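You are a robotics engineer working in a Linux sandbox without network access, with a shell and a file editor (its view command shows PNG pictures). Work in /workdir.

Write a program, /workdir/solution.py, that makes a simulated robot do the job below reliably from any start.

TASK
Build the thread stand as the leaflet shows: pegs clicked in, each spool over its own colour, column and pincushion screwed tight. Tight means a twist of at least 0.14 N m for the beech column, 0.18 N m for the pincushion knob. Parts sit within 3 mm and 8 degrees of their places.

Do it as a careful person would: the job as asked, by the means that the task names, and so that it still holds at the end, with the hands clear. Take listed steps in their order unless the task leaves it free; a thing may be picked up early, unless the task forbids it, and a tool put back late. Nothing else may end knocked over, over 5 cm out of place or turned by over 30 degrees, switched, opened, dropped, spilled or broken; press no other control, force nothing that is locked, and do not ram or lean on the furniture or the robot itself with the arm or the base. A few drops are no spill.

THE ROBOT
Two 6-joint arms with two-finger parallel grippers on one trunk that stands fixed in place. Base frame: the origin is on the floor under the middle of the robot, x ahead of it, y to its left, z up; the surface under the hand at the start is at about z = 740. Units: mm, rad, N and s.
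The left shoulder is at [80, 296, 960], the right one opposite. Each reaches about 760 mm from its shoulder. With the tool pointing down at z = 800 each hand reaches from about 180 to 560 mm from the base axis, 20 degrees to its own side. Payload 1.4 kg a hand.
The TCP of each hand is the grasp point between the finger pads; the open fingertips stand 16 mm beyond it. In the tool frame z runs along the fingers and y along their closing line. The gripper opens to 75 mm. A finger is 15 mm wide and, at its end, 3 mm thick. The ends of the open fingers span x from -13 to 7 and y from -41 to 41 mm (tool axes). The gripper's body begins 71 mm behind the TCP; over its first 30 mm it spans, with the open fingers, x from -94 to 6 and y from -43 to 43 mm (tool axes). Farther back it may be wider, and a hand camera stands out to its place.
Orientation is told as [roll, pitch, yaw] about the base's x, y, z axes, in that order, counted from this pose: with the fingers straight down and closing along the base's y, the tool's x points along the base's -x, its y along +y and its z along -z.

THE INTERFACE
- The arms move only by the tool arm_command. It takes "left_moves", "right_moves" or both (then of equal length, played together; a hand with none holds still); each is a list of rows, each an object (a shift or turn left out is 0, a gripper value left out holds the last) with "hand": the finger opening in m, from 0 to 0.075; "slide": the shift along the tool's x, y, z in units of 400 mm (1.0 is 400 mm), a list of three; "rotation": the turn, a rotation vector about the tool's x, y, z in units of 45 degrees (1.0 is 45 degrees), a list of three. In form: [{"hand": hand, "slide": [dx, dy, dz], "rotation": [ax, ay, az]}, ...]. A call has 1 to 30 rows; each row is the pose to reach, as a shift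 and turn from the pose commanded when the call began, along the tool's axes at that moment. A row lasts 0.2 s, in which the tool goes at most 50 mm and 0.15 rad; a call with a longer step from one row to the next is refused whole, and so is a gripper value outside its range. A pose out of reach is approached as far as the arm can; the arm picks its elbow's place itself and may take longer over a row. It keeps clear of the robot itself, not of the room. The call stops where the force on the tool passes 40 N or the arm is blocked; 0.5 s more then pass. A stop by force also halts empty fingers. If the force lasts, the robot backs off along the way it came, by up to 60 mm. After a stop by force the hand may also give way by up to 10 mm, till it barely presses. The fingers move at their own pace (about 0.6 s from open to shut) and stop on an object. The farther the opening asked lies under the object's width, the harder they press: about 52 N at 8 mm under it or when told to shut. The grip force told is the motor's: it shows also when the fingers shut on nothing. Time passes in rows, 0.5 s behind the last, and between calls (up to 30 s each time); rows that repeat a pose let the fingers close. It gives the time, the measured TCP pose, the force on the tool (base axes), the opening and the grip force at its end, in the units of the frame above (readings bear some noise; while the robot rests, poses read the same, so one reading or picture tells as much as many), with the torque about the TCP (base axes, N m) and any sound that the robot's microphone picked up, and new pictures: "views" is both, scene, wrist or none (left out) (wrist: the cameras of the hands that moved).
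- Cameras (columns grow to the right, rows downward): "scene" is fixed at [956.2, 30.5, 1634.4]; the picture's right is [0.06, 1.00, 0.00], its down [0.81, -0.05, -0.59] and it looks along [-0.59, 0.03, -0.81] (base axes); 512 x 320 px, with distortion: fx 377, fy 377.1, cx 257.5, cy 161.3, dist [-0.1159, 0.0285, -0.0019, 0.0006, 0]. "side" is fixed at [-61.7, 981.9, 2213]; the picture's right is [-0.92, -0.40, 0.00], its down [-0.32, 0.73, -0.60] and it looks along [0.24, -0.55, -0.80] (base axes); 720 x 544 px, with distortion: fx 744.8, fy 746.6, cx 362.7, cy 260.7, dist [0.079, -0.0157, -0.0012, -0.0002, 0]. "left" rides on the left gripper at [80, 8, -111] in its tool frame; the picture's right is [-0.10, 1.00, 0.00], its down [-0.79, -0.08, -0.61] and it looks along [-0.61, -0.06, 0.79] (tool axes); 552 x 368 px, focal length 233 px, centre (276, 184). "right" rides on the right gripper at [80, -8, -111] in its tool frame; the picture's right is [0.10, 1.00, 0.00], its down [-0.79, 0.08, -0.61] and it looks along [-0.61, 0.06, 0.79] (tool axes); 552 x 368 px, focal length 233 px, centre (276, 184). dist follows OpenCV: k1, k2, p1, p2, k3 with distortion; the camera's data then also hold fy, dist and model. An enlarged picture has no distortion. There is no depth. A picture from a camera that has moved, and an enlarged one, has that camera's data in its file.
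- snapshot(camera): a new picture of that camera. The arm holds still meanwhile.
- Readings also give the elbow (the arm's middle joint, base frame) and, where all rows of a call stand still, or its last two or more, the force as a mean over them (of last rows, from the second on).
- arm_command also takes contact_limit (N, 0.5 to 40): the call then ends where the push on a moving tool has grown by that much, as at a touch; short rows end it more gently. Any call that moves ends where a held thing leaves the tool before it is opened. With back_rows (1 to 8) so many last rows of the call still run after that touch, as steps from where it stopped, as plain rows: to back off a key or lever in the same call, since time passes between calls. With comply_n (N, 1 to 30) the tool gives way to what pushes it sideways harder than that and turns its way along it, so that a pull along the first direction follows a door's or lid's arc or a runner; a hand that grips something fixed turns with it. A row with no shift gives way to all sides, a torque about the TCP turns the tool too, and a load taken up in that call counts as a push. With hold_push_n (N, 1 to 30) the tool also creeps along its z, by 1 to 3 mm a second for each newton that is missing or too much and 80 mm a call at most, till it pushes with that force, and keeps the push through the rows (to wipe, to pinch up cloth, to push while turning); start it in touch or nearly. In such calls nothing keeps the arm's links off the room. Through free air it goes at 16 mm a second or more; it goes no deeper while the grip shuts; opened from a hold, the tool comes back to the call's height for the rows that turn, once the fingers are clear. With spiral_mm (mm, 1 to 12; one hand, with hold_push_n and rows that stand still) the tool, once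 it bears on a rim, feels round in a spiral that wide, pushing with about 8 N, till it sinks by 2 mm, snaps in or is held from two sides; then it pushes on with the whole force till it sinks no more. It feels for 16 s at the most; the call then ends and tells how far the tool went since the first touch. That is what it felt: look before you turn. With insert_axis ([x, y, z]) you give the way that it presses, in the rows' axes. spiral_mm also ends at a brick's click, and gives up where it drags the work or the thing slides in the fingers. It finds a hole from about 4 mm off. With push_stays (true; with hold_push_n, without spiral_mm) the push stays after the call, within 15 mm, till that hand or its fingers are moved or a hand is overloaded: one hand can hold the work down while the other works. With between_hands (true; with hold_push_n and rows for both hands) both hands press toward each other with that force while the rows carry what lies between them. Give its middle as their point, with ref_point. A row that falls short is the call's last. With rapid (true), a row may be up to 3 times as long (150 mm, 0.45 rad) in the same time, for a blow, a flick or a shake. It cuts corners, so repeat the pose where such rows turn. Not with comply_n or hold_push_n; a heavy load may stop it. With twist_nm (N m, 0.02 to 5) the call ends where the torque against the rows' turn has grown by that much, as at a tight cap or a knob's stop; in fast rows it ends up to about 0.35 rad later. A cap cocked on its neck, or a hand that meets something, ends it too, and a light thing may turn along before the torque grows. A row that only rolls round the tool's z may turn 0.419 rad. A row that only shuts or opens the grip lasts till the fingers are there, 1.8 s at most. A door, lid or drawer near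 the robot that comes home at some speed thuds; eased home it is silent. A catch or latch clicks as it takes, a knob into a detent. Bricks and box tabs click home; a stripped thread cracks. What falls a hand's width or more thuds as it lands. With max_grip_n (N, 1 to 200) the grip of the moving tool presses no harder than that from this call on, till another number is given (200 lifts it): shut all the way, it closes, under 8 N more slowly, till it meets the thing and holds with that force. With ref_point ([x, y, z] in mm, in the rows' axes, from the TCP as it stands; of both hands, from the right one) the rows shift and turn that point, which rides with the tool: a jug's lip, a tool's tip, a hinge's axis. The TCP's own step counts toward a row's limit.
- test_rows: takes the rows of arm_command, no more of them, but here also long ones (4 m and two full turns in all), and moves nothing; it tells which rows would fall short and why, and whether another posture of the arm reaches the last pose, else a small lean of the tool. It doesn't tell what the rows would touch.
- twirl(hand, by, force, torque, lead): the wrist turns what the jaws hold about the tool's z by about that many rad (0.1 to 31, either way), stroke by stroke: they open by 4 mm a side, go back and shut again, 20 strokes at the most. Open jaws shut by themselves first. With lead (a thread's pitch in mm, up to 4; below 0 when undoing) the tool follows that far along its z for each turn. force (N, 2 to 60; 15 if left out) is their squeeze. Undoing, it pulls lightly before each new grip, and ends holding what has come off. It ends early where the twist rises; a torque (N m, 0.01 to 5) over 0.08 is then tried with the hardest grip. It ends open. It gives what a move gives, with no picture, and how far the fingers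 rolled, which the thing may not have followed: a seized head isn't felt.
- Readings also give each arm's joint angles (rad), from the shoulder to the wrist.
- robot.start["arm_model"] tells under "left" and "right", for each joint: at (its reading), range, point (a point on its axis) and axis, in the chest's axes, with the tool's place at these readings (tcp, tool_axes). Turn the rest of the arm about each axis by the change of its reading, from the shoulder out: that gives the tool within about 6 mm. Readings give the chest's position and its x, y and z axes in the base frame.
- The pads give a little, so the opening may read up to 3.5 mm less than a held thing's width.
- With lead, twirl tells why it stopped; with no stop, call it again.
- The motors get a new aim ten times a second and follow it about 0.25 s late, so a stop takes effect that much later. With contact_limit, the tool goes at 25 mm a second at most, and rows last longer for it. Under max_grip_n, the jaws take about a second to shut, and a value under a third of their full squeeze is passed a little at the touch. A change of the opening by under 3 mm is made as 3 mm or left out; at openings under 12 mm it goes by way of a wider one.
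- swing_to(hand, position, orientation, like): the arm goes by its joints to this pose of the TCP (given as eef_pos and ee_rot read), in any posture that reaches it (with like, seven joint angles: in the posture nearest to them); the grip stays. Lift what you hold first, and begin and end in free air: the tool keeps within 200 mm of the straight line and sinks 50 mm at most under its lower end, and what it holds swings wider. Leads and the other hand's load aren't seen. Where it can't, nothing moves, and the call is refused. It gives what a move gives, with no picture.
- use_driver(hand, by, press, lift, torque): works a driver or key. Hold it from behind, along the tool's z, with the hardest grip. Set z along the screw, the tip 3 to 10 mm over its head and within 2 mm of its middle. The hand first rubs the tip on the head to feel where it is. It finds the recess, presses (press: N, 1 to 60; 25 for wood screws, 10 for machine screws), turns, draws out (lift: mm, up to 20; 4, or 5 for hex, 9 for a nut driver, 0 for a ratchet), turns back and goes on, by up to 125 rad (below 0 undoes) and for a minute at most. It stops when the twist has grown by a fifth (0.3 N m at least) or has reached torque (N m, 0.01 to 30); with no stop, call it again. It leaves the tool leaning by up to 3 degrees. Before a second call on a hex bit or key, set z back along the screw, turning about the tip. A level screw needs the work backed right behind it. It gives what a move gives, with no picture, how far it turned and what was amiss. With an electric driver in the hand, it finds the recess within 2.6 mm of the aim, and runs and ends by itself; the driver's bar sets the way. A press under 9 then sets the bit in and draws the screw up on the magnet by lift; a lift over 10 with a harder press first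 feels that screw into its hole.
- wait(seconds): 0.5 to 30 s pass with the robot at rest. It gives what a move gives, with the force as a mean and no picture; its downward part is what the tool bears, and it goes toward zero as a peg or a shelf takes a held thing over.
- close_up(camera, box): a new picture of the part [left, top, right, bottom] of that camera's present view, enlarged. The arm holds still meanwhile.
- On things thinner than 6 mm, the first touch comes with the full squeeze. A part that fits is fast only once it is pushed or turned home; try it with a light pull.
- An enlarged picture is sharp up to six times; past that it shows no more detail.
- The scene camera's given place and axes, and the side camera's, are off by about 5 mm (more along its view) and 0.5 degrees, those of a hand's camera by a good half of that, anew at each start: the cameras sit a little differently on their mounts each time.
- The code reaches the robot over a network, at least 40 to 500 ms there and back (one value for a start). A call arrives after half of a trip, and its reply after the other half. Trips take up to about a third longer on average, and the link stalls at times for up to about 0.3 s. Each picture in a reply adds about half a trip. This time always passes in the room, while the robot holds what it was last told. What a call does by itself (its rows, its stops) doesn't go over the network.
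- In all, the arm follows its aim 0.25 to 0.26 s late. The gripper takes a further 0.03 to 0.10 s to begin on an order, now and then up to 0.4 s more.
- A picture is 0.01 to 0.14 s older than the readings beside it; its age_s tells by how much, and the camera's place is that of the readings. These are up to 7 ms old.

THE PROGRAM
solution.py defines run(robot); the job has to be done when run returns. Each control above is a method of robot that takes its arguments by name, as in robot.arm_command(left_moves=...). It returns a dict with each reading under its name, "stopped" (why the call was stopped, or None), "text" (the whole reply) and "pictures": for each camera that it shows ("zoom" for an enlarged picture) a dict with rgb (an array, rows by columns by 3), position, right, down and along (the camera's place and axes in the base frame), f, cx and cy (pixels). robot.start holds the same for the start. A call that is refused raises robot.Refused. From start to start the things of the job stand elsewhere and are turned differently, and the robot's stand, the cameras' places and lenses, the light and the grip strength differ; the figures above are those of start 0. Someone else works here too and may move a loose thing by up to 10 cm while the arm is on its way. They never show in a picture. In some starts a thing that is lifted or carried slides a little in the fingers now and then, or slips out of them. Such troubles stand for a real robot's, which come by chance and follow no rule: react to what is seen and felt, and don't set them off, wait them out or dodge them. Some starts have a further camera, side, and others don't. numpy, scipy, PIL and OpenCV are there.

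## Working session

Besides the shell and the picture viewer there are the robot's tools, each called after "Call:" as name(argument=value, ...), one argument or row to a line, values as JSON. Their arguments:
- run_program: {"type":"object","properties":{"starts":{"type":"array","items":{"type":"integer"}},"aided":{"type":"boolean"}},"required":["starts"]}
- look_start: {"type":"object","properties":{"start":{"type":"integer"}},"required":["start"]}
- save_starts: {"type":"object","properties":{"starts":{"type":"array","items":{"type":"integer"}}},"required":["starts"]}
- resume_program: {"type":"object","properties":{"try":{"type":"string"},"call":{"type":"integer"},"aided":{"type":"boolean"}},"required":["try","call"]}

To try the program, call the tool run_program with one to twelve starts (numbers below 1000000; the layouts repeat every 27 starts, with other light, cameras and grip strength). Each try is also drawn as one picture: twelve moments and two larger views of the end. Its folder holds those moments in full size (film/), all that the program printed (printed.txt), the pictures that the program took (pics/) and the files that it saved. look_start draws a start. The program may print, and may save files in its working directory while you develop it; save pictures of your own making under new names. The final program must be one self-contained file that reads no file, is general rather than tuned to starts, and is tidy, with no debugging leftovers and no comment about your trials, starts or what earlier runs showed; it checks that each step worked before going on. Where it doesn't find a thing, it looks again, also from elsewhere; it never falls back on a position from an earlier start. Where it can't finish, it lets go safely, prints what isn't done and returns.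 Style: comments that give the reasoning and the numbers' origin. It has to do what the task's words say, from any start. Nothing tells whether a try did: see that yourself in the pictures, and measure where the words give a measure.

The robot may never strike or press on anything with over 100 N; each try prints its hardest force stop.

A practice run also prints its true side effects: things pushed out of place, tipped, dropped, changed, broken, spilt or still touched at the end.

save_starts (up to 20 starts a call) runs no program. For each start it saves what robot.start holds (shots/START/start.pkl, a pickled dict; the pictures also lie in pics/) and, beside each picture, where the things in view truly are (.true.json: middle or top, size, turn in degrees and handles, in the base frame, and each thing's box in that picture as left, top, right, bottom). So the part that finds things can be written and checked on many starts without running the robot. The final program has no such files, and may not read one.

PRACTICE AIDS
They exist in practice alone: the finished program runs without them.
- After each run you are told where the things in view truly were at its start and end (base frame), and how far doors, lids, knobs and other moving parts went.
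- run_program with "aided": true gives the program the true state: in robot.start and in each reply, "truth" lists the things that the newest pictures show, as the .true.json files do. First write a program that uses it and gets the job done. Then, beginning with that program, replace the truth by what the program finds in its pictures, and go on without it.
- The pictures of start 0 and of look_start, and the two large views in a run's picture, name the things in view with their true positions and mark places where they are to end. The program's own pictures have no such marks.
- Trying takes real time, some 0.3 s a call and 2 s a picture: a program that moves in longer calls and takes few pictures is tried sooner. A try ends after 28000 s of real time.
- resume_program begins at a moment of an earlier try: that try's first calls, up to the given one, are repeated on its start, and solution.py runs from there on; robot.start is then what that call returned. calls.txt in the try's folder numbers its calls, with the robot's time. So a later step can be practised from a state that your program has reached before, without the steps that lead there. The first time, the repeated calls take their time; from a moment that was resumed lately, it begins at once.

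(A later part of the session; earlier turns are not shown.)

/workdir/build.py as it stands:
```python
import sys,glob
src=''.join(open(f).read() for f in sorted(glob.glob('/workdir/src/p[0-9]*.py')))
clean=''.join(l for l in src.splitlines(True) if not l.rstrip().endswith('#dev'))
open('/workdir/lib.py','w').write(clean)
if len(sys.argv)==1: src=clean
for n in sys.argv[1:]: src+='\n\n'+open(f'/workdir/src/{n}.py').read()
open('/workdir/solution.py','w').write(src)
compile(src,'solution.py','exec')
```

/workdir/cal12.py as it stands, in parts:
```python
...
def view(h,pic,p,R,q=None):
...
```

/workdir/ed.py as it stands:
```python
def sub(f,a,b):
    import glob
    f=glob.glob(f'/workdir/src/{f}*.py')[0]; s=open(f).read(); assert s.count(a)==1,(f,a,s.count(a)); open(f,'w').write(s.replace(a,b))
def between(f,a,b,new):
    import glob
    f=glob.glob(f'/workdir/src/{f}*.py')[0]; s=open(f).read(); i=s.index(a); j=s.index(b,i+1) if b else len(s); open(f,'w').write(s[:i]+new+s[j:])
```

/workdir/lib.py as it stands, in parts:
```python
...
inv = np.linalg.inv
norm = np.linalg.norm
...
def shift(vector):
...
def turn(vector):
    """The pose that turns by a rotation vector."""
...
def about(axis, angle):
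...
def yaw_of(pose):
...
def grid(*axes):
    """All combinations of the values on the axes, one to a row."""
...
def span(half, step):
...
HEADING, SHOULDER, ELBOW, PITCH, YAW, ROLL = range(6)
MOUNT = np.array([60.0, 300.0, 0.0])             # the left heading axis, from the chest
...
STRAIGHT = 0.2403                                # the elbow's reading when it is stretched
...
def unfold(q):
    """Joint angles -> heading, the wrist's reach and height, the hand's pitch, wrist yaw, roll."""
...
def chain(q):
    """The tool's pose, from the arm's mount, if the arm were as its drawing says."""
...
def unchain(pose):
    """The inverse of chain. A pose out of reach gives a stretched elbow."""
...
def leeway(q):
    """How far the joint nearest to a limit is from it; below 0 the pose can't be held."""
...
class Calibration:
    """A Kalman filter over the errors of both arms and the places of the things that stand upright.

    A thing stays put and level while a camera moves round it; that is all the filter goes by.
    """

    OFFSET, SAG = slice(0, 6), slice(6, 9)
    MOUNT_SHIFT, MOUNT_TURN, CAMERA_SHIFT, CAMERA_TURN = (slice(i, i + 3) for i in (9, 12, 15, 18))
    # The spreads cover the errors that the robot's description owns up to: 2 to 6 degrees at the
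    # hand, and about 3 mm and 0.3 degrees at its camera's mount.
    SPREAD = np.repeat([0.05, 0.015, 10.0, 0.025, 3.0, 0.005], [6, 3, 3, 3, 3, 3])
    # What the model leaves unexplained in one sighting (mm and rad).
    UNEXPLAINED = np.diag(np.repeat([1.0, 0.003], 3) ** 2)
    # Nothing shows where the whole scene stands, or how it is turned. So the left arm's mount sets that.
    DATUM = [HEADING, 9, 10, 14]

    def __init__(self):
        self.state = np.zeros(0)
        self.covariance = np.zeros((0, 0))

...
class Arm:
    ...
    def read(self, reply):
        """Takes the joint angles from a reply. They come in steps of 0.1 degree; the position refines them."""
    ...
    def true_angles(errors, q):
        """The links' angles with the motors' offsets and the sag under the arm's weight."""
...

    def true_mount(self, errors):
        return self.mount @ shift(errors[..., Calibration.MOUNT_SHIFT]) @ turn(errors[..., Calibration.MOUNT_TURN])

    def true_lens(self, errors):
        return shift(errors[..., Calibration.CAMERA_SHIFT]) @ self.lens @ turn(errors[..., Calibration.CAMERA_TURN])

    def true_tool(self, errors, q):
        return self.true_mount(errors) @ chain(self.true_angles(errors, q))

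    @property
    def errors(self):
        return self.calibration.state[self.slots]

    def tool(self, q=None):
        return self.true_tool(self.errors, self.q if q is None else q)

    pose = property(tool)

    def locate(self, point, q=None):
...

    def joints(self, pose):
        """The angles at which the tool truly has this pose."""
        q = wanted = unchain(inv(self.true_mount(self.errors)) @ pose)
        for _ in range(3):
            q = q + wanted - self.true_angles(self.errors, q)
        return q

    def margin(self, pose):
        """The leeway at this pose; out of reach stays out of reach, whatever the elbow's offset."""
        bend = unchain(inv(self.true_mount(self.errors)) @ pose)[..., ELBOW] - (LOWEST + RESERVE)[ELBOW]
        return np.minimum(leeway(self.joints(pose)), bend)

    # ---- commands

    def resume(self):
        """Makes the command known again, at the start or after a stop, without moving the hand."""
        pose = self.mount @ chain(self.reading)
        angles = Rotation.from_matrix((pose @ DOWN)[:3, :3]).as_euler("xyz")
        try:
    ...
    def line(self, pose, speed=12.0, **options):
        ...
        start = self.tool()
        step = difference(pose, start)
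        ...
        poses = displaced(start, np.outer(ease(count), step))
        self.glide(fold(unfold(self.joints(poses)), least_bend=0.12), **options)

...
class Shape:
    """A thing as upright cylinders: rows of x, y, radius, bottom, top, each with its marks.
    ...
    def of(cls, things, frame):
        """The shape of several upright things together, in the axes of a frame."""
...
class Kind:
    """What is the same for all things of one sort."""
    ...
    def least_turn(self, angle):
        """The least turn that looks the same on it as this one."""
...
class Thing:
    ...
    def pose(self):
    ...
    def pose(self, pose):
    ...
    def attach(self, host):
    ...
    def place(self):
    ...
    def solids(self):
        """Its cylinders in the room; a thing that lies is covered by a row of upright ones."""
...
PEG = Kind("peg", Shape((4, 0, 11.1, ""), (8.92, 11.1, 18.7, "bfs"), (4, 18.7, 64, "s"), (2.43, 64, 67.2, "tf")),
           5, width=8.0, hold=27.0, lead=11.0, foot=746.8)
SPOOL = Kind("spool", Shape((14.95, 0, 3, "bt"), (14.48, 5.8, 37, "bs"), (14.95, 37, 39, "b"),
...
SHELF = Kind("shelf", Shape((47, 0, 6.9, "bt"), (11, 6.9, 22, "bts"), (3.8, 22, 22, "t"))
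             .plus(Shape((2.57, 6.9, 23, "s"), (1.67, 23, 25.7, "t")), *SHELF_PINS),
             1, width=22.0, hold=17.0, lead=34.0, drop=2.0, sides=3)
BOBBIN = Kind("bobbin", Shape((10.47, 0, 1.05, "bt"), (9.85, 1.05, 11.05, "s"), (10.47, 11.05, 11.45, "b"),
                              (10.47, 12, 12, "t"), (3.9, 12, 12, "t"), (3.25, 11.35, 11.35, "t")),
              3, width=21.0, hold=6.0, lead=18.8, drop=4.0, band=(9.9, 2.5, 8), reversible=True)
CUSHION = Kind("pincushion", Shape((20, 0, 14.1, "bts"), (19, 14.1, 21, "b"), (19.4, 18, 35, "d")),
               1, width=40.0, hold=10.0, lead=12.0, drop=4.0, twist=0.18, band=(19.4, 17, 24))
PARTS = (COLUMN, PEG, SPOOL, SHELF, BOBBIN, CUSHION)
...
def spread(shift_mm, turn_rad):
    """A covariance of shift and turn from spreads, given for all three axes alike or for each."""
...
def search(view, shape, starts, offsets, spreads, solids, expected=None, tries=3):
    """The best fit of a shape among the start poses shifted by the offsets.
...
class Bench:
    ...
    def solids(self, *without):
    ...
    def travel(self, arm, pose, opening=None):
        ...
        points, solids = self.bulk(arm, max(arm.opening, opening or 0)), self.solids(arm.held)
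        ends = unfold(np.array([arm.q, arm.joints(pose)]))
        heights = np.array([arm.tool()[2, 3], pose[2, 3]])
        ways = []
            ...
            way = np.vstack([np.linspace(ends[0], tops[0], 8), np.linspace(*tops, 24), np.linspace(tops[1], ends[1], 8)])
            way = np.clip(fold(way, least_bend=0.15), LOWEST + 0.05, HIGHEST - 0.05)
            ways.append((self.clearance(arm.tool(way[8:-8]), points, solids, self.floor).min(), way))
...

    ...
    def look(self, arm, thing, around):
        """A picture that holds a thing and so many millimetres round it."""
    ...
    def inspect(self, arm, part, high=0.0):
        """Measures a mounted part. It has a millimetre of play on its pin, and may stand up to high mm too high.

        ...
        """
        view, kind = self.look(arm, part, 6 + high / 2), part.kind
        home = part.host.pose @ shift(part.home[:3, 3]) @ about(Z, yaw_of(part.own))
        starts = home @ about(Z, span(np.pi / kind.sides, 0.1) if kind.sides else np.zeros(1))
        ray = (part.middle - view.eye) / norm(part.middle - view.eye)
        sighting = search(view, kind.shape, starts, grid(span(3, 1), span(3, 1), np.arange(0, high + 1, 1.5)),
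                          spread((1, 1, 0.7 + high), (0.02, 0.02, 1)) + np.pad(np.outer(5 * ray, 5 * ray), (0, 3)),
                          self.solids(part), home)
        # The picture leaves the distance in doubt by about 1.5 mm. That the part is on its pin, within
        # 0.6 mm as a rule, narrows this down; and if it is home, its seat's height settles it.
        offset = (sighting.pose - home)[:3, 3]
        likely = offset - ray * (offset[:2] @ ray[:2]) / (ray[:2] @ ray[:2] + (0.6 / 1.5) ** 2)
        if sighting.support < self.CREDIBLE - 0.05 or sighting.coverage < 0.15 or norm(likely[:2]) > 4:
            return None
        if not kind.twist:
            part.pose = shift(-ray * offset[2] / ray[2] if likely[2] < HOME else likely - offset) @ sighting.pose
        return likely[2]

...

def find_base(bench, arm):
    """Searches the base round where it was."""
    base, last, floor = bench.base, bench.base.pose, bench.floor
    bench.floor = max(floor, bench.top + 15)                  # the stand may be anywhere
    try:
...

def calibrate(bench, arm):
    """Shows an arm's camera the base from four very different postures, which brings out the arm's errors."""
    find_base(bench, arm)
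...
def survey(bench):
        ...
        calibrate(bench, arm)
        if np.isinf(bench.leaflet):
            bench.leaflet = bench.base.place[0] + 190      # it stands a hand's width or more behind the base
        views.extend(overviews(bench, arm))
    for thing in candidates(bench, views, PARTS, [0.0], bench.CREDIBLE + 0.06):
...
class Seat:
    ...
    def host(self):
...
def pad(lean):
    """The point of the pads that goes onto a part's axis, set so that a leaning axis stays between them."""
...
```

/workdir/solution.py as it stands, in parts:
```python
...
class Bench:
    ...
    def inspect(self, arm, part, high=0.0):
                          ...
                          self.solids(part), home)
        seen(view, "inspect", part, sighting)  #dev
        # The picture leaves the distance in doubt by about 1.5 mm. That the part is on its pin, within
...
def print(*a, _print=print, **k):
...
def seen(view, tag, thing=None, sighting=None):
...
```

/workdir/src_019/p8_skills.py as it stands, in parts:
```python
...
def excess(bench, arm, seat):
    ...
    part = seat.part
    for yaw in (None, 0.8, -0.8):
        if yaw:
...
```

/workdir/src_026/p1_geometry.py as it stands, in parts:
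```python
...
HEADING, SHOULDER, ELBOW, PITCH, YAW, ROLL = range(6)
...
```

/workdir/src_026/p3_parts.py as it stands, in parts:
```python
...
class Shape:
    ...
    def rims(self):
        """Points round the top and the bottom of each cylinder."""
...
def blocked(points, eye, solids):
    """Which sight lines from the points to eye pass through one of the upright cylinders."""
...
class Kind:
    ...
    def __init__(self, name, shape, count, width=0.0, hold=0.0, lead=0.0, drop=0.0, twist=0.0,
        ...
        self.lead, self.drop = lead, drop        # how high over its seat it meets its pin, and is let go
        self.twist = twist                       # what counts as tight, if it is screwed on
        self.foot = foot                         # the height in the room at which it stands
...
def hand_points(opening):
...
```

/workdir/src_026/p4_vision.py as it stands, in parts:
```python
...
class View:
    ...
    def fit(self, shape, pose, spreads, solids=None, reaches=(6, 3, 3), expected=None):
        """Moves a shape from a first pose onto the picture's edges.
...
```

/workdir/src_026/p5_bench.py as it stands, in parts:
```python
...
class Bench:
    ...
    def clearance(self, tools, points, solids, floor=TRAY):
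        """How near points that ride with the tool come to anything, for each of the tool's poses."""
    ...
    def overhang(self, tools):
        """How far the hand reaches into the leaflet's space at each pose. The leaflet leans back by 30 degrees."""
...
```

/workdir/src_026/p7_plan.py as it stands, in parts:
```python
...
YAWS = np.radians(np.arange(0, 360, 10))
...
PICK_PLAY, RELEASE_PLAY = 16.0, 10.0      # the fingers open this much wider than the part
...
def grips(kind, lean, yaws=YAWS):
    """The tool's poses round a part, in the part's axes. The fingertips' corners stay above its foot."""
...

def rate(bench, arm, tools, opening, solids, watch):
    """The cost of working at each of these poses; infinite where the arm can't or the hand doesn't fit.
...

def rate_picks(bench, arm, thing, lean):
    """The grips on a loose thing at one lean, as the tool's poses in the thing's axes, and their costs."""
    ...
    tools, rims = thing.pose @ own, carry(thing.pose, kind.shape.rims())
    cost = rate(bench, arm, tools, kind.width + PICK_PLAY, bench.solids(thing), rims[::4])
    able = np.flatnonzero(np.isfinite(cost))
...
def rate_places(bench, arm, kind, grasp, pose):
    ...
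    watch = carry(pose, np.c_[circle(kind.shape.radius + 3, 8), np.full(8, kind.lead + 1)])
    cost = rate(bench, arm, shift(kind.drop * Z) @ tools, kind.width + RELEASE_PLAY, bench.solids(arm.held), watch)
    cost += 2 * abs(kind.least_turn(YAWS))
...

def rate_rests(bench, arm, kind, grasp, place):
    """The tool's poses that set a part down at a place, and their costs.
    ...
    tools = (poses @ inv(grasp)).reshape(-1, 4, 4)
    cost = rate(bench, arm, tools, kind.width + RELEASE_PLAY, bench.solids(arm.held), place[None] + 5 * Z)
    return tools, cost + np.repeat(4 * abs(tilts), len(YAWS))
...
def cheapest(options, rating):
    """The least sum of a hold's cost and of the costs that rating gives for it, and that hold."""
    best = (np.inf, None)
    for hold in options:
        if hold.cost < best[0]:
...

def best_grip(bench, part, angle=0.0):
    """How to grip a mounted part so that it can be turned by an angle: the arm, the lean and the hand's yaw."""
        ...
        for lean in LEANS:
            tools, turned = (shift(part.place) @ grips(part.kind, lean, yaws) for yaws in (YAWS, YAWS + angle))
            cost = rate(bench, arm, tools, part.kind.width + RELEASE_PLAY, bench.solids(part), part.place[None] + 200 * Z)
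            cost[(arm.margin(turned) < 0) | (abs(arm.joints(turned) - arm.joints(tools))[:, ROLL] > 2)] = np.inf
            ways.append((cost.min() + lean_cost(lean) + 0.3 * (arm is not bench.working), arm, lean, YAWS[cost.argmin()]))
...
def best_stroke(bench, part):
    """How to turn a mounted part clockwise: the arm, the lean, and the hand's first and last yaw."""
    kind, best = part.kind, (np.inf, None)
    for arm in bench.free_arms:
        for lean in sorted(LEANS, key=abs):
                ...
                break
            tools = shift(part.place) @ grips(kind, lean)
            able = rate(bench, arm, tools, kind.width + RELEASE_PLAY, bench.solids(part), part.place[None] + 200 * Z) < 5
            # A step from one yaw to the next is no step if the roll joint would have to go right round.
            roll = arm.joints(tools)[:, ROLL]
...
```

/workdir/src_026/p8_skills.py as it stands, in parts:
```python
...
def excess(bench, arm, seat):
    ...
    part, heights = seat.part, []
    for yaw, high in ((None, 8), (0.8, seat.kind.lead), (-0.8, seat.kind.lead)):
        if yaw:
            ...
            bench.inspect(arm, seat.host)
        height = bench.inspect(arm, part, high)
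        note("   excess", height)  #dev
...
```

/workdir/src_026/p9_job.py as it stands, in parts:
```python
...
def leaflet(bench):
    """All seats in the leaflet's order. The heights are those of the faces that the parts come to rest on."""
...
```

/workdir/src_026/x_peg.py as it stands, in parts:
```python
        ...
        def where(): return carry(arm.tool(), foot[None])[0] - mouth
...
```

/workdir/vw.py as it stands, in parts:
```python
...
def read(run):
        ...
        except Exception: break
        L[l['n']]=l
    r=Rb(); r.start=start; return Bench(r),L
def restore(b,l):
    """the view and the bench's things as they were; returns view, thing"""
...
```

```bash
cd /workdir && cat > e.py <<'E'
from ed import *
sub('p2','''    MOUNT_SHIFT, MOUNT_TURN, CAMERA_SHIFT, CAMERA_TURN = (slice(i, i + 3) for i in (9, 12, 15, 18))
''','''    MOUNT, CAMERA, STRETCH = (slice(first, first + 6) for first in (9, 15, 21))      # a shift and a turn each
''')
sub('p2','''    SPREAD = np.repeat([0.05, 0.015, 10.0, 0.025, 3.0, 0.005], [6, 3, 3, 3, 3, 3])
''','''    SPREAD = np.r_[np.repeat([0.05, 0.015, 10.0, 0.025, 3.0, 0.005], [6, 3, 3, 3, 3, 3]), 12, 2, 2, 0.003, 0.016, 0.012]
''')
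between('p2','    def true_mount(self, errors):','    @property\n    def errors','''    def true_mount(self, errors, q):
        """The mount's pose. Over the elbow's last 0.65 rad to stretched, it seems to move by up to 15 mm and a degree."""
        stretch = np.maximum(1 - (q[..., ELBOW, None] - STRAIGHT) / 0.65, 0)
        error = errors[..., Calibration.MOUNT] + stretch * errors[..., Calibration.STRETCH]
        return self.mount @ shift(error[..., :3]) @ turn(error[..., 3:])

    def true_lens(self, errors):
        error = errors[..., Calibration.CAMERA]
        return shift(error[..., :3]) @ self.lens @ turn(error[..., 3:])

    def true_tool(self, errors, q):
        return self.true_mount(errors, q) @ chain(self.true_angles(errors, q))

''')
between('p2','    def joints(self, pose):','    # ---- commands','''    def joints(self, pose):
        """The angles at which the tool truly has this pose."""
        q = unchain(inv(self.mount) @ pose)
        for share in (1, 0.7, 0.7, 0.7, 0.7):
            q = q + share * (unchain(inv(self.true_mount(self.errors, q)) @ pose) - self.true_angles(self.errors, q))
        return q

    def margin(self, pose):
        """The leeway at this pose, less 0.1 for each millimetre past the first three that the arm falls short of it."""
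        q = self.joints(pose)
        return leeway(q) - 0.1 * np.maximum(norm((self.tool(q) - pose)[..., :3, 3], axis=-1) - 3, 0)

''')
sub('p2','least_bend=0.12','least_bend=0.18')
sub('p5','''        ends = unfold(np.array([arm.q, arm.joints(pose)]))
''','''        ends = np.array([arm.q, arm.joints(pose)])
        # On the way the elbow stays well bent, or else no straighter than at the nearer end.
        bends = np.interp(range(40), (7, 12, 27, 32), np.insert(np.clip(ends[:, ELBOW] - STRAIGHT, 0.18, 0.5), 1, (0.5, 0.5)))
        ends = unfold(ends)
''')
sub('p5','least_bend=0.15','least_bend=bends')
sub('p3','hold=27.0','hold=30.0')
sub('p3','''CUSHION = Kind("pincushion", Shape((20, 0, 14.1, "bts"), (19, 14.1, 21, "b"), (19.4, 18, 35, "d")),
               1, width=40.0, hold=10.0, lead=12.0, drop=4.0, twist=0.18, band=(19.4, 17, 24))''',
'''CUSHION = Kind("pincushion", Shape((12, 0, 3.7, ""), (20, 3.7, 17.8, "bts"), (19, 17.8, 24.7, "b"), (19.4, 21.7, 38.7, "d")),
               1, width=40.0, hold=13.0, lead=12.0, drop=5.5, twist=0.18, band=(19.4, 21, 28))''')
sub('p6','''    find_base(bench, arm)
    for distance, yaw, lean in ((290, -1.1, 0), (290, 1.1, 0), (300, 0, 0.55)):''','''    find_base(bench, arm)
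    if np.isinf(bench.leaflet):
        bench.leaflet = bench.base.place[0] + 190          # it stands a hand's width or more behind the base
    for distance, yaw, lean in ((290, -1.1, 0), (290, 1.1, 0), (280, 0, -0.5), (300, 0, 0.55)):''')
sub('p6','from four very different','from five very different')
sub('p6','''        if np.isinf(bench.leaflet):
            bench.leaflet = bench.base.place[0] + 190      # it stands a hand's width or more behind the base
''','')
between('p5','        view, kind = self.look(arm, part, 6 + high / 2), part.kind','        seen(view, "inspect"','''        view, kind = self.look(arm, part, 6 + high / 2), part.kind
        group = [thing for thing in self.things if part in (thing, thing.host)]
        home = part.host.pose @ shift(part.home[:3, 3]) @ about(Z, yaw_of(part.own))
        ray = (part.middle - view.eye) / norm(part.middle - view.eye)

        def sight(yaws):
            return search(view, Shape.of(group, part.pose), home @ about(Z, yaws),
                          grid(span(3, 1), span(3, 1), np.arange(0, high + 1, 1.5)),
                          spread((1, 1, 0.7 + high), (0.02, 0.02, 1)) + np.pad(np.outer(5 * ray, 5 * ray), (0, 3)),
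                          self.solids(*group), home)

        sighting = sight(span(0.2 * bool(kind.sides), 0.1))
        if kind.sides:                               # the shelf spins freely, but only its few pins show that
            sighting = max(sighting, sight(span(np.pi / kind.sides, 0.1)), key=lambda one: one.support + 0.06 * (one is sighting))
''')
E
python3 e.py && python3 build.py dev && grep -n "MOUNT_SHIFT\|CAMERA_SHIFT\|true_mount" solution.py
cat > i1.py <<'E'
"""replay shelf inspections: support narrow vs wide"""
import sys
from vw import *
import lib
for run in sys.argv[1:]:
    b,L=read(run)
    for n,l in L.items():
        if l['kind']=='shelf' and l['tag']=='inspect':
            l['errors']=np.r_[l['errors'],np.zeros(27-len(l['errors']))]
            v,t=restore(b,l); a=v.arm
            for o in b.things:
                if o.kind is BOBBIN and o.mounted: o.attach(t)
            T=[x for x in l['truth'] if 'shelf' in x['name']][0]
            e0=np.degrees(SHELF.least_turn(yaw_of(t.pose)-np.radians(T['yaw']+90)))
            t.home=t.own; out=[]
            def s(*A,**K):
                r=search(*A,**K); out.append((r.support,np.degrees(SHELF.least_turn(yaw_of(r.pose)-np.radians(T['yaw']+90))))); return r
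            lib.search=s; b.look=lambda *A:v; own=t.own
            b.inspect(a,t); t.own=own@about(Z,.6); b.inspect(a,t)
            print(n,sum(o.host is t for o in b.things),'%.0f'%e0,' '.join('%.2f/%.0f'%o for o in out),end=' || ')
    print()
E
python3 i1.py 026_start7 026_start12 026_start0
```

```text
298:    def true_mount(self, errors, q):
309:        return self.true_mount(errors, q) @ chain(self.true_angles(errors, q))
328:            q = q + share * (unchain(inv(self.true_mount(self.errors, q)) @ pose) - self.true_angles(self.errors, q))
173 0 -1 0.66/-1 0.66/-1 0.59/25 0.67/-1 || 179 0 -1 0.67/-1 0.67/-1 0.53/53 0.67/-1 || 182 0 -1 0.69/-1 0.69/-1 0.60/15 0.69/-1 || 185 0 -1 0.68/-1 0.68/-1 0.58/15 0.69/-1 || 188 1 -1 0.52/-0 0.52/-0 0.45/34 0.52/-0 || 195 1 0 0.70/0 0.70/0 0.49/48 0.70/0 || 198 1 -0 0.72/-0 0.72/-0 0.58/50 0.72/-0 || 201 2 -4 0.55/-1 0.55/-1 0.48/23 0.55/-1 || 209 2 -1 0.65/-0 0.65/-0 0.45/47 0.65/-0 || 212 2 -49 0.34/-46 0.65/-0 0.65/-0 0.65/-0 || 215 2 -1 0.62/-0 0.62/-0 0.39/35 0.62/-0 || 218 2 49 0.49/30 0.47/1 0.37/-41 0.65/-0 || 221 2 -1 0.45/1 0.45/1 0.37/33 0.45/1 || 224 3 -0 0.41/1 0.41/1 0.32/35 0.41/1 || 227 3 -1 0.46/0 0.46/0 0.28/31 0.46/0 || 230 3 -1 0.42/-0 0.42/-0 0.32/33 0.42/-0 || 234 3 7 0.39/2 0.39/2 0.26/27 0.39/2 || 
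178 0 -16 0.63/0 0.63/0 0.63/0 0.63/0 || 184 0 -0 0.66/-0 0.66/-0 0.53/9 0.66/-0 || 187 0 -0 0.64/-0 0.64/-0 0.56/7 0.64/-0 || 190 0 -0 0.68/-0 0.68/-0 0.60/7 0.68/-0 || 193 0 -0 0.66/-0 0.66/-0 0.57/7 0.66/-0 || 196 0 -0 0.65/-0 0.65/-0 0.56/7 0.65/-0 || 199 1 0 0.60/0 0.60/0 0.43/37 0.60/0 || 206 1 0 0.65/-0 0.65/-0 0.40/34 0.65/-0 || 209 1 0 0.64/0 0.64/0 0.39/42 0.64/0 || 212 2 4 0.56/0 0.56/0 0.34/42 0.56/0 || 224 2 0 0.68/0 0.68/0 0.44/45 0.68/0 || 227 2 -43 0.38/-40 0.66/0 0.66/0 0.66/0 || 230 2 0 0.66/0 0.66/0 0.45/44 0.66/0 || 233 2 50 0.40/43 0.65/0 0.37/-17 0.57/21 || 236 2 0 0.65/0 0.65/0 0.45/46 0.65/0 || 239 2 -40 0.39/-34 0.66/0 0.66/0 0.66/0 || 242 2 0 0.67/0 0.67/0 0.46/45 0.67/0 || 245 2 -37 0.40/-34 0.66/0 0.66/0 0.66/0 || 249 2 0 0.67/-0 0.67/-0 0.51/44 0.67/-0 || 252 2 -39 0.41/-40 0.66/0 0.66/0 0.66/0 || 255 3 -41 0.33/-38 0.52/-0 0.52/-0 0.52/-0 || 259 3 -37 0.35/-36 0.54/-1 0.54/-1 0.54/-1 || 261 3 0 0.54/0 0.54/0 0.32/48 0.54/0 || 
192 0 0 0.68/1 0.68/1 0.61/10 0.68/1 || 199 0 1 0.67/0 0.67/0 0.53/36 0.67/0 || 202 0 1 0.68/1 0.68/1 0.58/16 0.68/1 || 205 0 1 0.67/1 0.67/1 0.58/10 0.67/1 || 208 1 2 0.56/1 0.56/1 0.44/42 0.56/1 || 215 1 1 0.71/1 0.71/1 0.52/22 0.71/1 || 218 1 1 0.67/1 0.67/1 0.46/55 0.67/1 || 221 2 0 0.64/0 0.64/0 0.46/24 0.64/0 || 228 2 0 0.67/0 0.67/0 0.46/7 0.67/0 || 231 2 1 0.64/0 0.64/0 0.45/27 0.64/0 || 234 2 0 0.65/0 0.65/0 0.43/43 0.65/0 || 237 2 1 0.65/0 0.65/0 0.44/43 0.65/0 || 240 3 -0 0.55/1 0.55/1 0.30/25 0.55/1 || 
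```

```bash
cd /workdir && cat > e.py <<'E'
from ed import *
between('p5','        home = part.host.pose @ shift(part.home','        seen(view, "inspect"','''        home = part.host.pose @ shift(part.home[:3, 3]) @ about(Z, yaw_of(part.own))
        starts = home @ about(Z, span(np.pi / kind.sides, 0.1) if kind.sides else np.zeros(1))
        ray = (part.middle - view.eye) / norm(part.middle - view.eye)
        sighting = search(view, Shape.of(group, part.pose), starts, grid(span(3, 1), span(3, 1), np.arange(0, high + 1, 1.5)),
                          spread((1, 1, 0.7 + high), (0.02, 0.02, 1)) + np.pad(np.outer(5 * ray, 5 * ray), (0, 3)),
                          self.solids(*group), home)
''')
sub('p5','''if part in (thing, thing.host)]
''','''if part in (thing, thing.host)]     # the shelf goes with its bobbins
''')
E
python3 e.py; python3 build.py dev; python3 - <<'E'
import re
s=open('/workdir/vw.py').read()
s=s.replace("        L[l['n']]=l","        L[l['n']]=l; l['errors']=np.r_[l['errors'],np.zeros(27-len(l['errors']))]")
open('/workdir/vw.py','w').write(s)
E
cat > i2.py <<'E'
import sys
from vw import *
import lib
for run in sys.argv[1:]:
    b,L=read(run); N=open(f'runs/{run}/notes.txt').read().split('\n')
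    ns=[int(N[i-1].split()[0][1:]) for i,x in enumerate(N) if 'excess' in x]
    for n in ns[:17]:
        l=L[n]; v,t=restore(b,l); a=v.arm; t.home=t.own; own=t.own; b.look=lambda *A:v; out=[]
        def s(*A,**K):
            r=search(*A,**K); out.append(r.support); return r
        lib.search=s
        for high in (8,t.kind.lead):
            t.own=own; h=b.inspect(a,t,high); out.append(-9 if h is None else h)
        print(n,t.kind.name[:3],'%.2f %.1f / %.2f %.1f'%tuple(out),end=' | ')
    print()
E
python3 i2.py 026_start{0,1,7,12}
```

```text
47 col 0.73 3.3 / 0.59 3.3 | 49 col 0.73 0.8 / 0.71 0.7 | 59 peg 0.59 1.9 / 0.57 1.7 | 77 peg 0.79 2.7 / 0.80 2.7 | 88 peg 0.68 0.2 / 0.65 0.4 | 99 peg 0.66 1.6 / 0.66 1.1 | 110 peg 0.81 0.6 / 0.83 0.4 | 123 spo 0.76 0.4 / 0.76 0.4 | 139 spo 0.59 -0.2 / 0.56 -0.3 | 155 spo 0.62 0.6 / 0.59 0.5 | 167 spo 0.52 0.4 / 0.62 0.3 | 169 spo 0.64 0.7 / 0.61 0.7 | 182 spo 0.68 0.4 / 0.56 0.4 | 192 she 0.68 -0.3 / 0.68 -0.3 | 209 bob 0.77 0.3 / 0.68 0.3 | 222 bob 0.74 0.0 / 0.81 0.0 | 241 bob 0.74 0.5 / 0.73 0.5 | 
54 col 0.69 0.7 / 0.69 0.6 | 64 peg 0.73 2.3 / 0.73 2.4 | 74 peg 0.72 1.1 / 0.72 1.1 | 84 peg 0.71 0.1 / 0.71 0.1 | 95 peg 0.67 1.1 / 0.67 1.2 | 108 peg 0.70 3.1 / 0.70 3.1 | 110 peg 0.53 -4.6 / 0.52 -4.6 | 122 spo 0.65 -0.1 / 0.65 -0.1 | 134 spo 0.71 0.4 / 0.72 0.4 | 146 spo 0.45 0.2 / 0.46 0.2 | 161 spo 0.64 0.5 / 0.69 0.4 | 177 spo 0.63 0.3 / 0.74 0.4 | 188 she 0.71 -0.1 / 0.71 -0.1 | 202 bob 0.71 0.3 / 0.75 0.3 | 215 bob 0.75 0.5 / 0.75 0.5 | 229 bob 0.80 -0.3 / 0.80 -0.3 | 266 pin 0.69 -0.3 / 0.70 -0.3 | 
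46 col 0.70 1.9 / 0.70 1.9 | 58 peg 0.77 0.7 / 0.77 1.0 | 71 peg 0.71 0.9 / 0.72 1.0 | 81 peg 0.66 0.6 / 0.66 0.5 | 93 peg 0.80 0.7 / 0.78 0.1 | 103 peg 0.76 0.1 / 0.75 0.1 | 115 spo 0.62 -0.1 / 0.60 -0.0 | 127 spo 0.60 -0.3 / 0.60 -0.4 | 139 spo 0.39 -0.9 / 0.34 -9.0 | 151 spo 0.67 -0.1 / 0.62 -0.1 | 163 spo 0.35 0.4 / 0.48 -0.3 | 173 she 0.66 -0.8 / 0.66 -0.8 | 189 bob 0.73 0.5 / 0.73 0.5 | 202 bob 0.43 0.3 / 0.39 0.6 | 225 bob 0.73 11.6 / 0.74 11.6 | 228 bob 0.67 0.5 / 0.67 0.5 | 231 bob 0.65 0.7 / 0.66 0.7 | 
41 col 0.66 1.4 / 0.66 1.3 | 52 peg 0.84 0.9 / 0.84 1.0 | 62 peg 0.70 1.0 / 0.70 1.0 | 75 peg 0.76 1.2 / 0.76 1.2 | 87 peg 0.80 0.4 / 0.80 0.4 | 97 peg 0.74 2.0 / 0.74 2.0 | 110 spo 0.43 0.5 / 0.46 0.3 | 122 spo 0.22 -9.0 / 0.18 -9.0 | 124 spo 0.62 -0.6 / 0.64 -0.3 | 136 spo 0.62 0.5 / 0.63 0.9 | 151 spo 0.54 -1.0 / 0.43 -0.6 | 166 spo 0.29 -9.0 / 0.49 -0.5 | 168 spo 0.64 -0.6 / 0.55 -0.3 | 178 she 0.63 0.1 / 0.63 0.1 | 200 bob 0.38 0.2 / 0.65 0.6 | 213 bob 0.67 1.1 / 0.64 1.2 | 256 bob 0.71 2.2 / 0.63 2.0 | 
```

```bash
cd /workdir && cat > e.py <<'E'
from ed import *
sub('p8','''    for yaw, high in ((None, 8), (0.8, seat.kind.lead), (-0.8, seat.kind.lead)):''','''    for yaw in (None, 0.8, -0.8):''')
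sub('p8','bench.inspect(arm, part, high)','bench.inspect(arm, part, seat.kind.lead)')
between('p7','def rate(bench','def rate_picks','''def rate(bench, arm, tools, opening, solids, watch, rise):
    """The cost of working at each of these poses; infinite where the arm can't or the hand doesn't fit.

    Costs of up to about 4 each are laid on little room, on a blocked view of the points to watch, on
    joints near their limits, there or rise mm higher, and on coming near the leaflet.
    """
    cost = np.full(len(tools), np.inf)
    margins = arm.margin(shift(np.outer((0, rise), Z))[:, None] @ tools) + [[0], [0.06]]
    able = margins.min(0) > 0
    if able.any():
        tools, q = tools[able], arm.joints(tools[able])
        room = bench.clearance(tools, hand_points(opening), solids)
        hidden = np.array([blocked(watch, eye, solids + (0, 0, 2.5, 0, 0)).mean() for eye in (tools @ arm.lens)[:, :3, 3]])
        cost[able] = (np.where(room > 2, 4 * np.maximum(1 - room / 14, 0) ** 2, np.inf) + 4 * hidden
                      + 2 * (np.maximum(1 - margins[:, able] / 0.35, 0) ** 2).sum(0) + 0.1 * q[:, ROLL] ** 2
                      + bench.overhang(tools) / 30)
    return cost


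''')
sub('p7','bench.solids(thing), rims[::4])','bench.solids(thing), rims[::4], kind.reach)')
between('p7','    cost = rate(bench, arm, shift(kind.drop','def rate_rests','''    cost = rate(bench, arm, shift(kind.drop * Z) @ tools, kind.width + RELEASE_PLAY, bench.solids(arm.held), watch, kind.lead + 15)
    return tools, cost + 2 * abs(kind.least_turn(YAWS))


''')
sub('p7','place[None] + 5 * Z)','place[None] + 5 * Z, 30)')
sub('p7','''def best_grip(bench''','''def rate_grips(bench, arm, part, lean):
    """The tool's poses round a mounted part at one lean, and their costs."""
    tools, kind = shift(part.place) @ grips(part.kind, lean), part.kind
    return tools, rate(bench, arm, tools, kind.width + RELEASE_PLAY, bench.solids(part), part.place[None] + 200 * Z, kind.reach)


def best_grip(bench''')
sub('p7','''            tools, turned = (shift(part.place) @ grips(part.kind, lean, yaws) for yaws in (YAWS, YAWS + angle))
            cost = rate(bench, arm, tools, part.kind.width + RELEASE_PLAY, bench.solids(part), part.place[None] + 200 * Z)
''','''            tools, cost = rate_grips(bench, arm, part, lean)
            turned = shift(part.place) @ grips(part.kind, lean, YAWS + angle)
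''')
sub('p7','''            tools = shift(part.place) @ grips(kind, lean)
            able = rate(bench, arm, tools, kind.width + RELEASE_PLAY, bench.solids(part), part.place[None] + 200 * Z) < 5
''','''            tools, costs = rate_grips(bench, arm, part, lean)
            able = costs < 5
''')
sub('p7','''    kind, best = part.kind, (np.inf, None)
    for arm in bench.free_arms:''','''    best = (np.inf, None)
    for arm in bench.free_arms:''')
sub('p3','''        self.twist = twist ''','''        self.reach = shape.top - hold + 19       # how far the fingers go down round it
        self.twist = twist ''')
E
python3 e.py; python3 build.py dev; (python3 mock.py 0 1 2 3 4 5 6 7 8 9 10 11 12 13 > v/m1.txt & python3 mock.py 14 15 16 17 18 19 20 21 22 23 24 25 26 > v/m2.txt; wait); cat v/m1.txt v/m2.txt | sed 's/<The thread stand is built.>/OK/' | cut -c1-420
```

```text
0 t=1122 calls 363 cpu 22 n17 coL20 (0.0) [L0:171] peL0 (0.1) peL10 (0.0) peL10 (0.0) peL0 (0.0) peL0 (0.0) spR30 (1.9) spL30 (0.0) spR20 (0.0) spR20 (0.0) spR10 (0.0) shL10 (0.1) boL20 (1.7) boR20 (2.0) boR20 (1.7) piR30 (0.0) [L10:171] OK
1 t=1098 calls 357 cpu 20 n17 coL30 (0.0) [L20:140] peR40 (0.1) peL20 (0.0) peL20 (0.0) peL0 (0.1) peL0 (0.1) spR30 (0.7) spR30 (0.2) spL20 (0.3) spR20 (0.0) spR20 (0.0) shL20 (0.0) boR40 (1.7) boR30 (1.9) boR20 (1.7) piR30 (0.0) [L30:140] OK
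2 t=981 calls 312 cpu 19 n17 coL30 (0.0) [L30:100] peR40 (0.1) peL30 (0.1) peL20 (0.2) peL20 (0.0) peL10 (0.1) spL40 (0.0) spR40 (0.0) spR30 (0.0) spR20 (0.0) spR20 (0.0) shL30 (0.0) boL30 (1.9) boR30 (1.7) boR20 (1.7) piR30 (0.0) [R40:110] OK
3 t=1049 calls 341 cpu 21 n17 coL30 (0.0) [L30:130] peR40 (0.1) peL30 (0.1) peL20 (0.0) peL0 (0.2) peL10 (0.0) spR30 (1.8) spR30 (0.0) spR30 (0.0) spR10 (0.3) spR10 (0.1) shL30 (0.0) boR30 (1.7) boR20 (1.9) boR20 (1.7) piR30 (0.0) [R30:110] OK
4 t=1157 calls 381 cpu 23 n17 coL10 (0.0) [L0:171] peL0 (0.1) peL0 (0.0) peL0 (0.0) peL0 (0.0) peL0 (0.0) spR30 (0.1) spR20 (0.7) spR10 (0.0) spR10 (0.1) spR10 (0.0) shL0 (0.0) boL20 (1.7) boR10 (1.8) boL20 (1.7) piR20 (0.0) [L0:171] OK
5 t=1135 calls 374 cpu 20 n17 coL30 (0.0) [L10:171] peL20 (0.1) peL0 (0.1) peL10 (0.0) peL0 (0.1) peL0 (0.0) spR20 (0.0) spR20 (0.0) spR20 (0.0) spR10 (0.0) spR10 (0.0) shL20 (0.1) boR20 (1.7) boR10 (2.0) boR40 (1.7) piR20 (0.0) [L10:171] OK
6 t=1119 calls 367 cpu 24 n17 coL10 (0.0) [L10:171] peL-10 (0.4) peL10 (0.0) peL0 (0.1) peL0 (0.1) peL0 (0.0) spR20 (0.0) spR10 (0.0) spR10 (0.0) spR10 (0.0) spR0 (0.1) shL10 (0.1) boR10 (1.7) boR10 (1.7) boR0 (1.7) piR10 (0.0) [R10:171] OK
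7 t=1137 calls 368 cpu 22 n17 coL10 (0.0) [L0:171] peL0 (0.2) peL0 (0.1) peL0 (0.0) peL0 (0.0) peL0 (0.0) spR10 (0.0) spL20 (0.0) spL20 (0.0) spR10 (0.0) spR10 (0.0) shL10 (0.0) boR10 (1.9) boR10 (1.7) boR10 (1.7) piR10 (0.1) [R10:171] OK
8 t=1059 calls 348 cpu 20 n17 coL30 (0.0) [R20:130] peL40 (0.0) peR30 (0.0) peR40 (0.0) peL20 (0.1) peL20 (0.0) spR30 (0.0) spR20 (0.3) spR20 (0.0) spR10 (0.1) spR10 (0.0) shL40 (0.0) boR20 (2.0) boR20 (1.7) boR10 (1.7) piR20 (0.0) [R20:110] OK
9 t=1131 calls 374 cpu 25 n17 coL10 (0.0) [L0:171] peL0 (0.1) peL0 (0.0) peL0 (0.0) peL0 (0.0) peL0 (0.0) spL30 (0.0) spR20 (0.0) spR10 (0.2) spR10 (0.0) spR10 (0.1) shL10 (0.0) boL0 (1.5) boR10 (2.0) boR10 (1.7) piR20 (0.0) [L0:171] OK
10 t=1117 calls 363 cpu 25 n17 coL30 (0.0) [R0:171] peR30 (0.1) peL20 (0.4) peL20 (0.0) peL10 (0.0) peL0 (0.1) spR20 (0.0) spR10 (0.0) spR10 (0.0) spR0 (0.1) spR0 (0.1) shL30 (0.1) boR10 (1.7) boR20 (1.7) boR-50 REST boR10 (1.7) piR10 (0.0) [R10:171] OK
11 t=1159 calls 379 cpu 19 n17 coL30 (0.0) [L0:171] peL0 (0.1) peL0 (0.1) peL0 (0.1) peL0 (0.0) peL0 (0.0) spR40 (0.2) spL40 (0.0) spR20 (0.0) spL20 (0.0) spR20 (0.0) shL20 (0.0) boL30 (1.7) boR30 (1.7) boR30 (1.7) piR30 (0.0) [L0:171] OK
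12 t=1143 calls 376 cpu 24 n17 coL10 (0.0) [L0:171] peL0 (0.1) peL0 (0.1) peL0 (0.0) peL0 (0.0) peL0 (0.0) spR10 (0.0) spR10 (0.0) spR0 (0.0) spR0 (0.0) spR0 (0.0) shL10 (0.1) boR10 (1.7) boR0 (1.5) boR-20 (1.8) piR10 (0.0) [R0:171] OK
13 t=1103 calls 362 cpu 21 n17 coL20 (0.0) [L0:171] peL0 (0.1) peL10 (0.0) peL10 (0.0) peL0 (0.0) peL0 (0.0) spR20 (0.0) spR20 (0.0) spR0 (0.2) spR10 (0.0) spR0 (0.1) shL10 (0.0) boR20 (1.7) boR10 (1.7) boR10 (1.7) piR10 (0.1) [R10:171] OK
14 t=1121 calls 369 cpu 24 n17 coL30 (0.0) [L0:171] peL0 (0.1) peL10 (0.0) peL10 (0.0) peL0 (0.0) peL0 (0.0) spR40 (0.7) spR30 (0.0) spR20 (0.2) spR20 (0.0) spL10 (0.0) shL10 (0.0) boL10 (1.7) boL20 (1.7) boR30 (2.1) piR30 (0.0) [L0:171] OK
15 t=1170 calls 377 cpu 22 n17 coL30 (0.0) [L10:171] peL-10 (0.4) peL10 (0.0) peL0 (0.1) peL0 (0.1) peL0 (0.0) spR30 (0.6) spL30 (0.0) spR20 (0.0) [L10:171] TURN51 spR40 (0.0) spR50 REST spR20 (0.0) shL20 (0.1) boR40 (1.7) boR30 (1.7) boR30 (1.7) piR30 (0.1) [L10:171] OK
16 t=1154 calls 376 cpu 23 n17 coL10 (0.0) [L0:171] peL0 (0.1) peL0 (0.0) peL0 (0.0) peL0 (0.0) peL0 (0.0) spR20 (0.1) spL30 (0.0) spR20 (0.0) spL20 (0.0) spL0 (0.0) shL10 (0.0) boL0 (1.8) boR30 (1.8) boR20 (1.7) piR30 (0.0) [L0:171] OK
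17 t=869 calls 282 cpu 30 n17 coL20 (0.0) [L10:171] peL20 (0.0) peL20 (0.0) peL0 (0.1) peL10 (0.0) peL0 (0.1) spR0 (0.0) spR0 (0.1) spR0 (0.0) spR0 (0.0) spR0 (0.0) shL20 (0.0) boR0 (1.5) boR0 (1.5) <Setback: no way is found to bring the bobbin to its place.> <Setback: no way is found to bring the bobbin to its place.> <Setback: no way is found to bring the bobbin to its place.> <Setback: no way is found to bring the
18 t=1146 calls 374 cpu 20 n17 coL30 (0.0) [L0:171] peL10 (0.0) peL10 (0.0) peL0 (0.1) peL0 (0.0) peL0 (0.0) spL40 (0.0) spR30 (0.0) spL30 (0.1) spR20 (0.0) spR20 (0.0) shL20 (0.1) boL10 (1.7) boR40 (1.7) boR30 (1.7) piR30 (0.0) [L0:171] OK
19 t=1105 calls 362 cpu 23 n17 coL10 (0.0) [L10:169] peL20 (0.2) peL20 (0.0) peL10 (0.0) peL0 (0.1) peL0 (0.0) spR10 (0.3) spR20 (0.0) spR0 (0.2) spR10 (0.0) spR0 (0.1) shL20 (0.0) boR10 (1.8) boR10 (1.7) boR10 (1.7) piR10 (0.0) [R10:171] OK
20 t=1100 calls 365 cpu 18 n17 coL20 (0.0) [L10:171] peL20 (0.0) peL20 (0.0) peL10 (0.0) peL0 (0.1) peL0 (0.0) spR30 (0.1) spR20 (0.6) spR20 (0.0) spR10 (0.1) spR10 (0.0) shL20 (0.1) boR30 (1.7) boR20 (1.7) boR40 (1.7) piR20 (0.0) [L20:150] OK
21 t=999 calls 324 cpu 20 n17 coL20 (0.0) [L30:110] peR40 (0.1) peL30 (0.0) peL30 (0.0) peL10 (0.1) peL10 (0.0) spR30 (0.0) spR30 (0.0) spR10 (0.6) spR10 (0.2) [R30:110] TURN51 spR30 (0.7) shL30 (0.0) boR30 (1.7) boR20 (1.9) boR20 (1.7) piR30 (0.0) [R30:100] OK
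22 t=1059 calls 343 cpu 21 n17 coL20 (0.1) [R20:140] peL30 (0.1) peR30 (0.0) peL30 (0.0) peL10 (0.1) peL10 (0.1) spR30 (0.1) spR20 (0.3) spR20 (0.0) spR10 (0.1) spR10 (0.0) shL30 (0.5) boR20 (1.9) boR20 (1.7) boR10 (1.7) piR20 (0.0) [R20:119] OK
23 t=1140 calls 368 cpu 23 n17 coL10 (0.0) [L10:171] peL20 (0.0) peL10 (0.0) peL10 (0.0) peL0 (0.1) peL0 (0.0) spR10 (0.2) spL10 (0.0) spR10 (0.3) spR0 (0.2) spR0 (0.1) shL10 (0.1) boR20 (1.7) boR10 (1.8) boR10 (1.7) piR-20 (0.4) [R10:171] OK
24 t=1119 calls 376 cpu 21 n17 coL20 (0.0) [L10:169] peL20 (0.3) peL20 (0.0) peL10 (0.2) peL0 (0.1) peL0 (0.1) spR30 (0.0) spR20 (0.3) spR20 (0.1) spR20 (0.0) spR10 (0.0) shL20 (0.0) boR20 (1.7) boR20 (1.7) boR10 (1.8) piR20 (0.0) [L20:150] OK
25 t=1082 calls 355 cpu 18 n17 coL30 (0.0) [L20:140] peL40 (1.2) peL20 (0.0) peL20 (0.0) peL0 (0.1) peL0 (0.1) spR40 (0.0) spL30 (0.0) spR30 (0.1) spR20 (0.0) spR20 (0.0) shL20 (0.0) boL30 (1.7) boR30 (1.9) boR30 (1.7) piR30 (0.1) [L30:140] OK
26 t=1135 calls 379 cpu 21 n17 coL30 (0.0) [L0:171] peL0 (0.1) peL0 (0.0) peL0 (0.0) peL0 (0.0) peL0 (0.0) spR20 (0.0) spR20 (0.0) spR10 (0.0) spR10 (0.0) spR0 (0.1) shL0 (0.1) boR20 (1.7) boR10 (1.7) boR40 (1.7) piR10 (0.2) [R10:171] OK
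```

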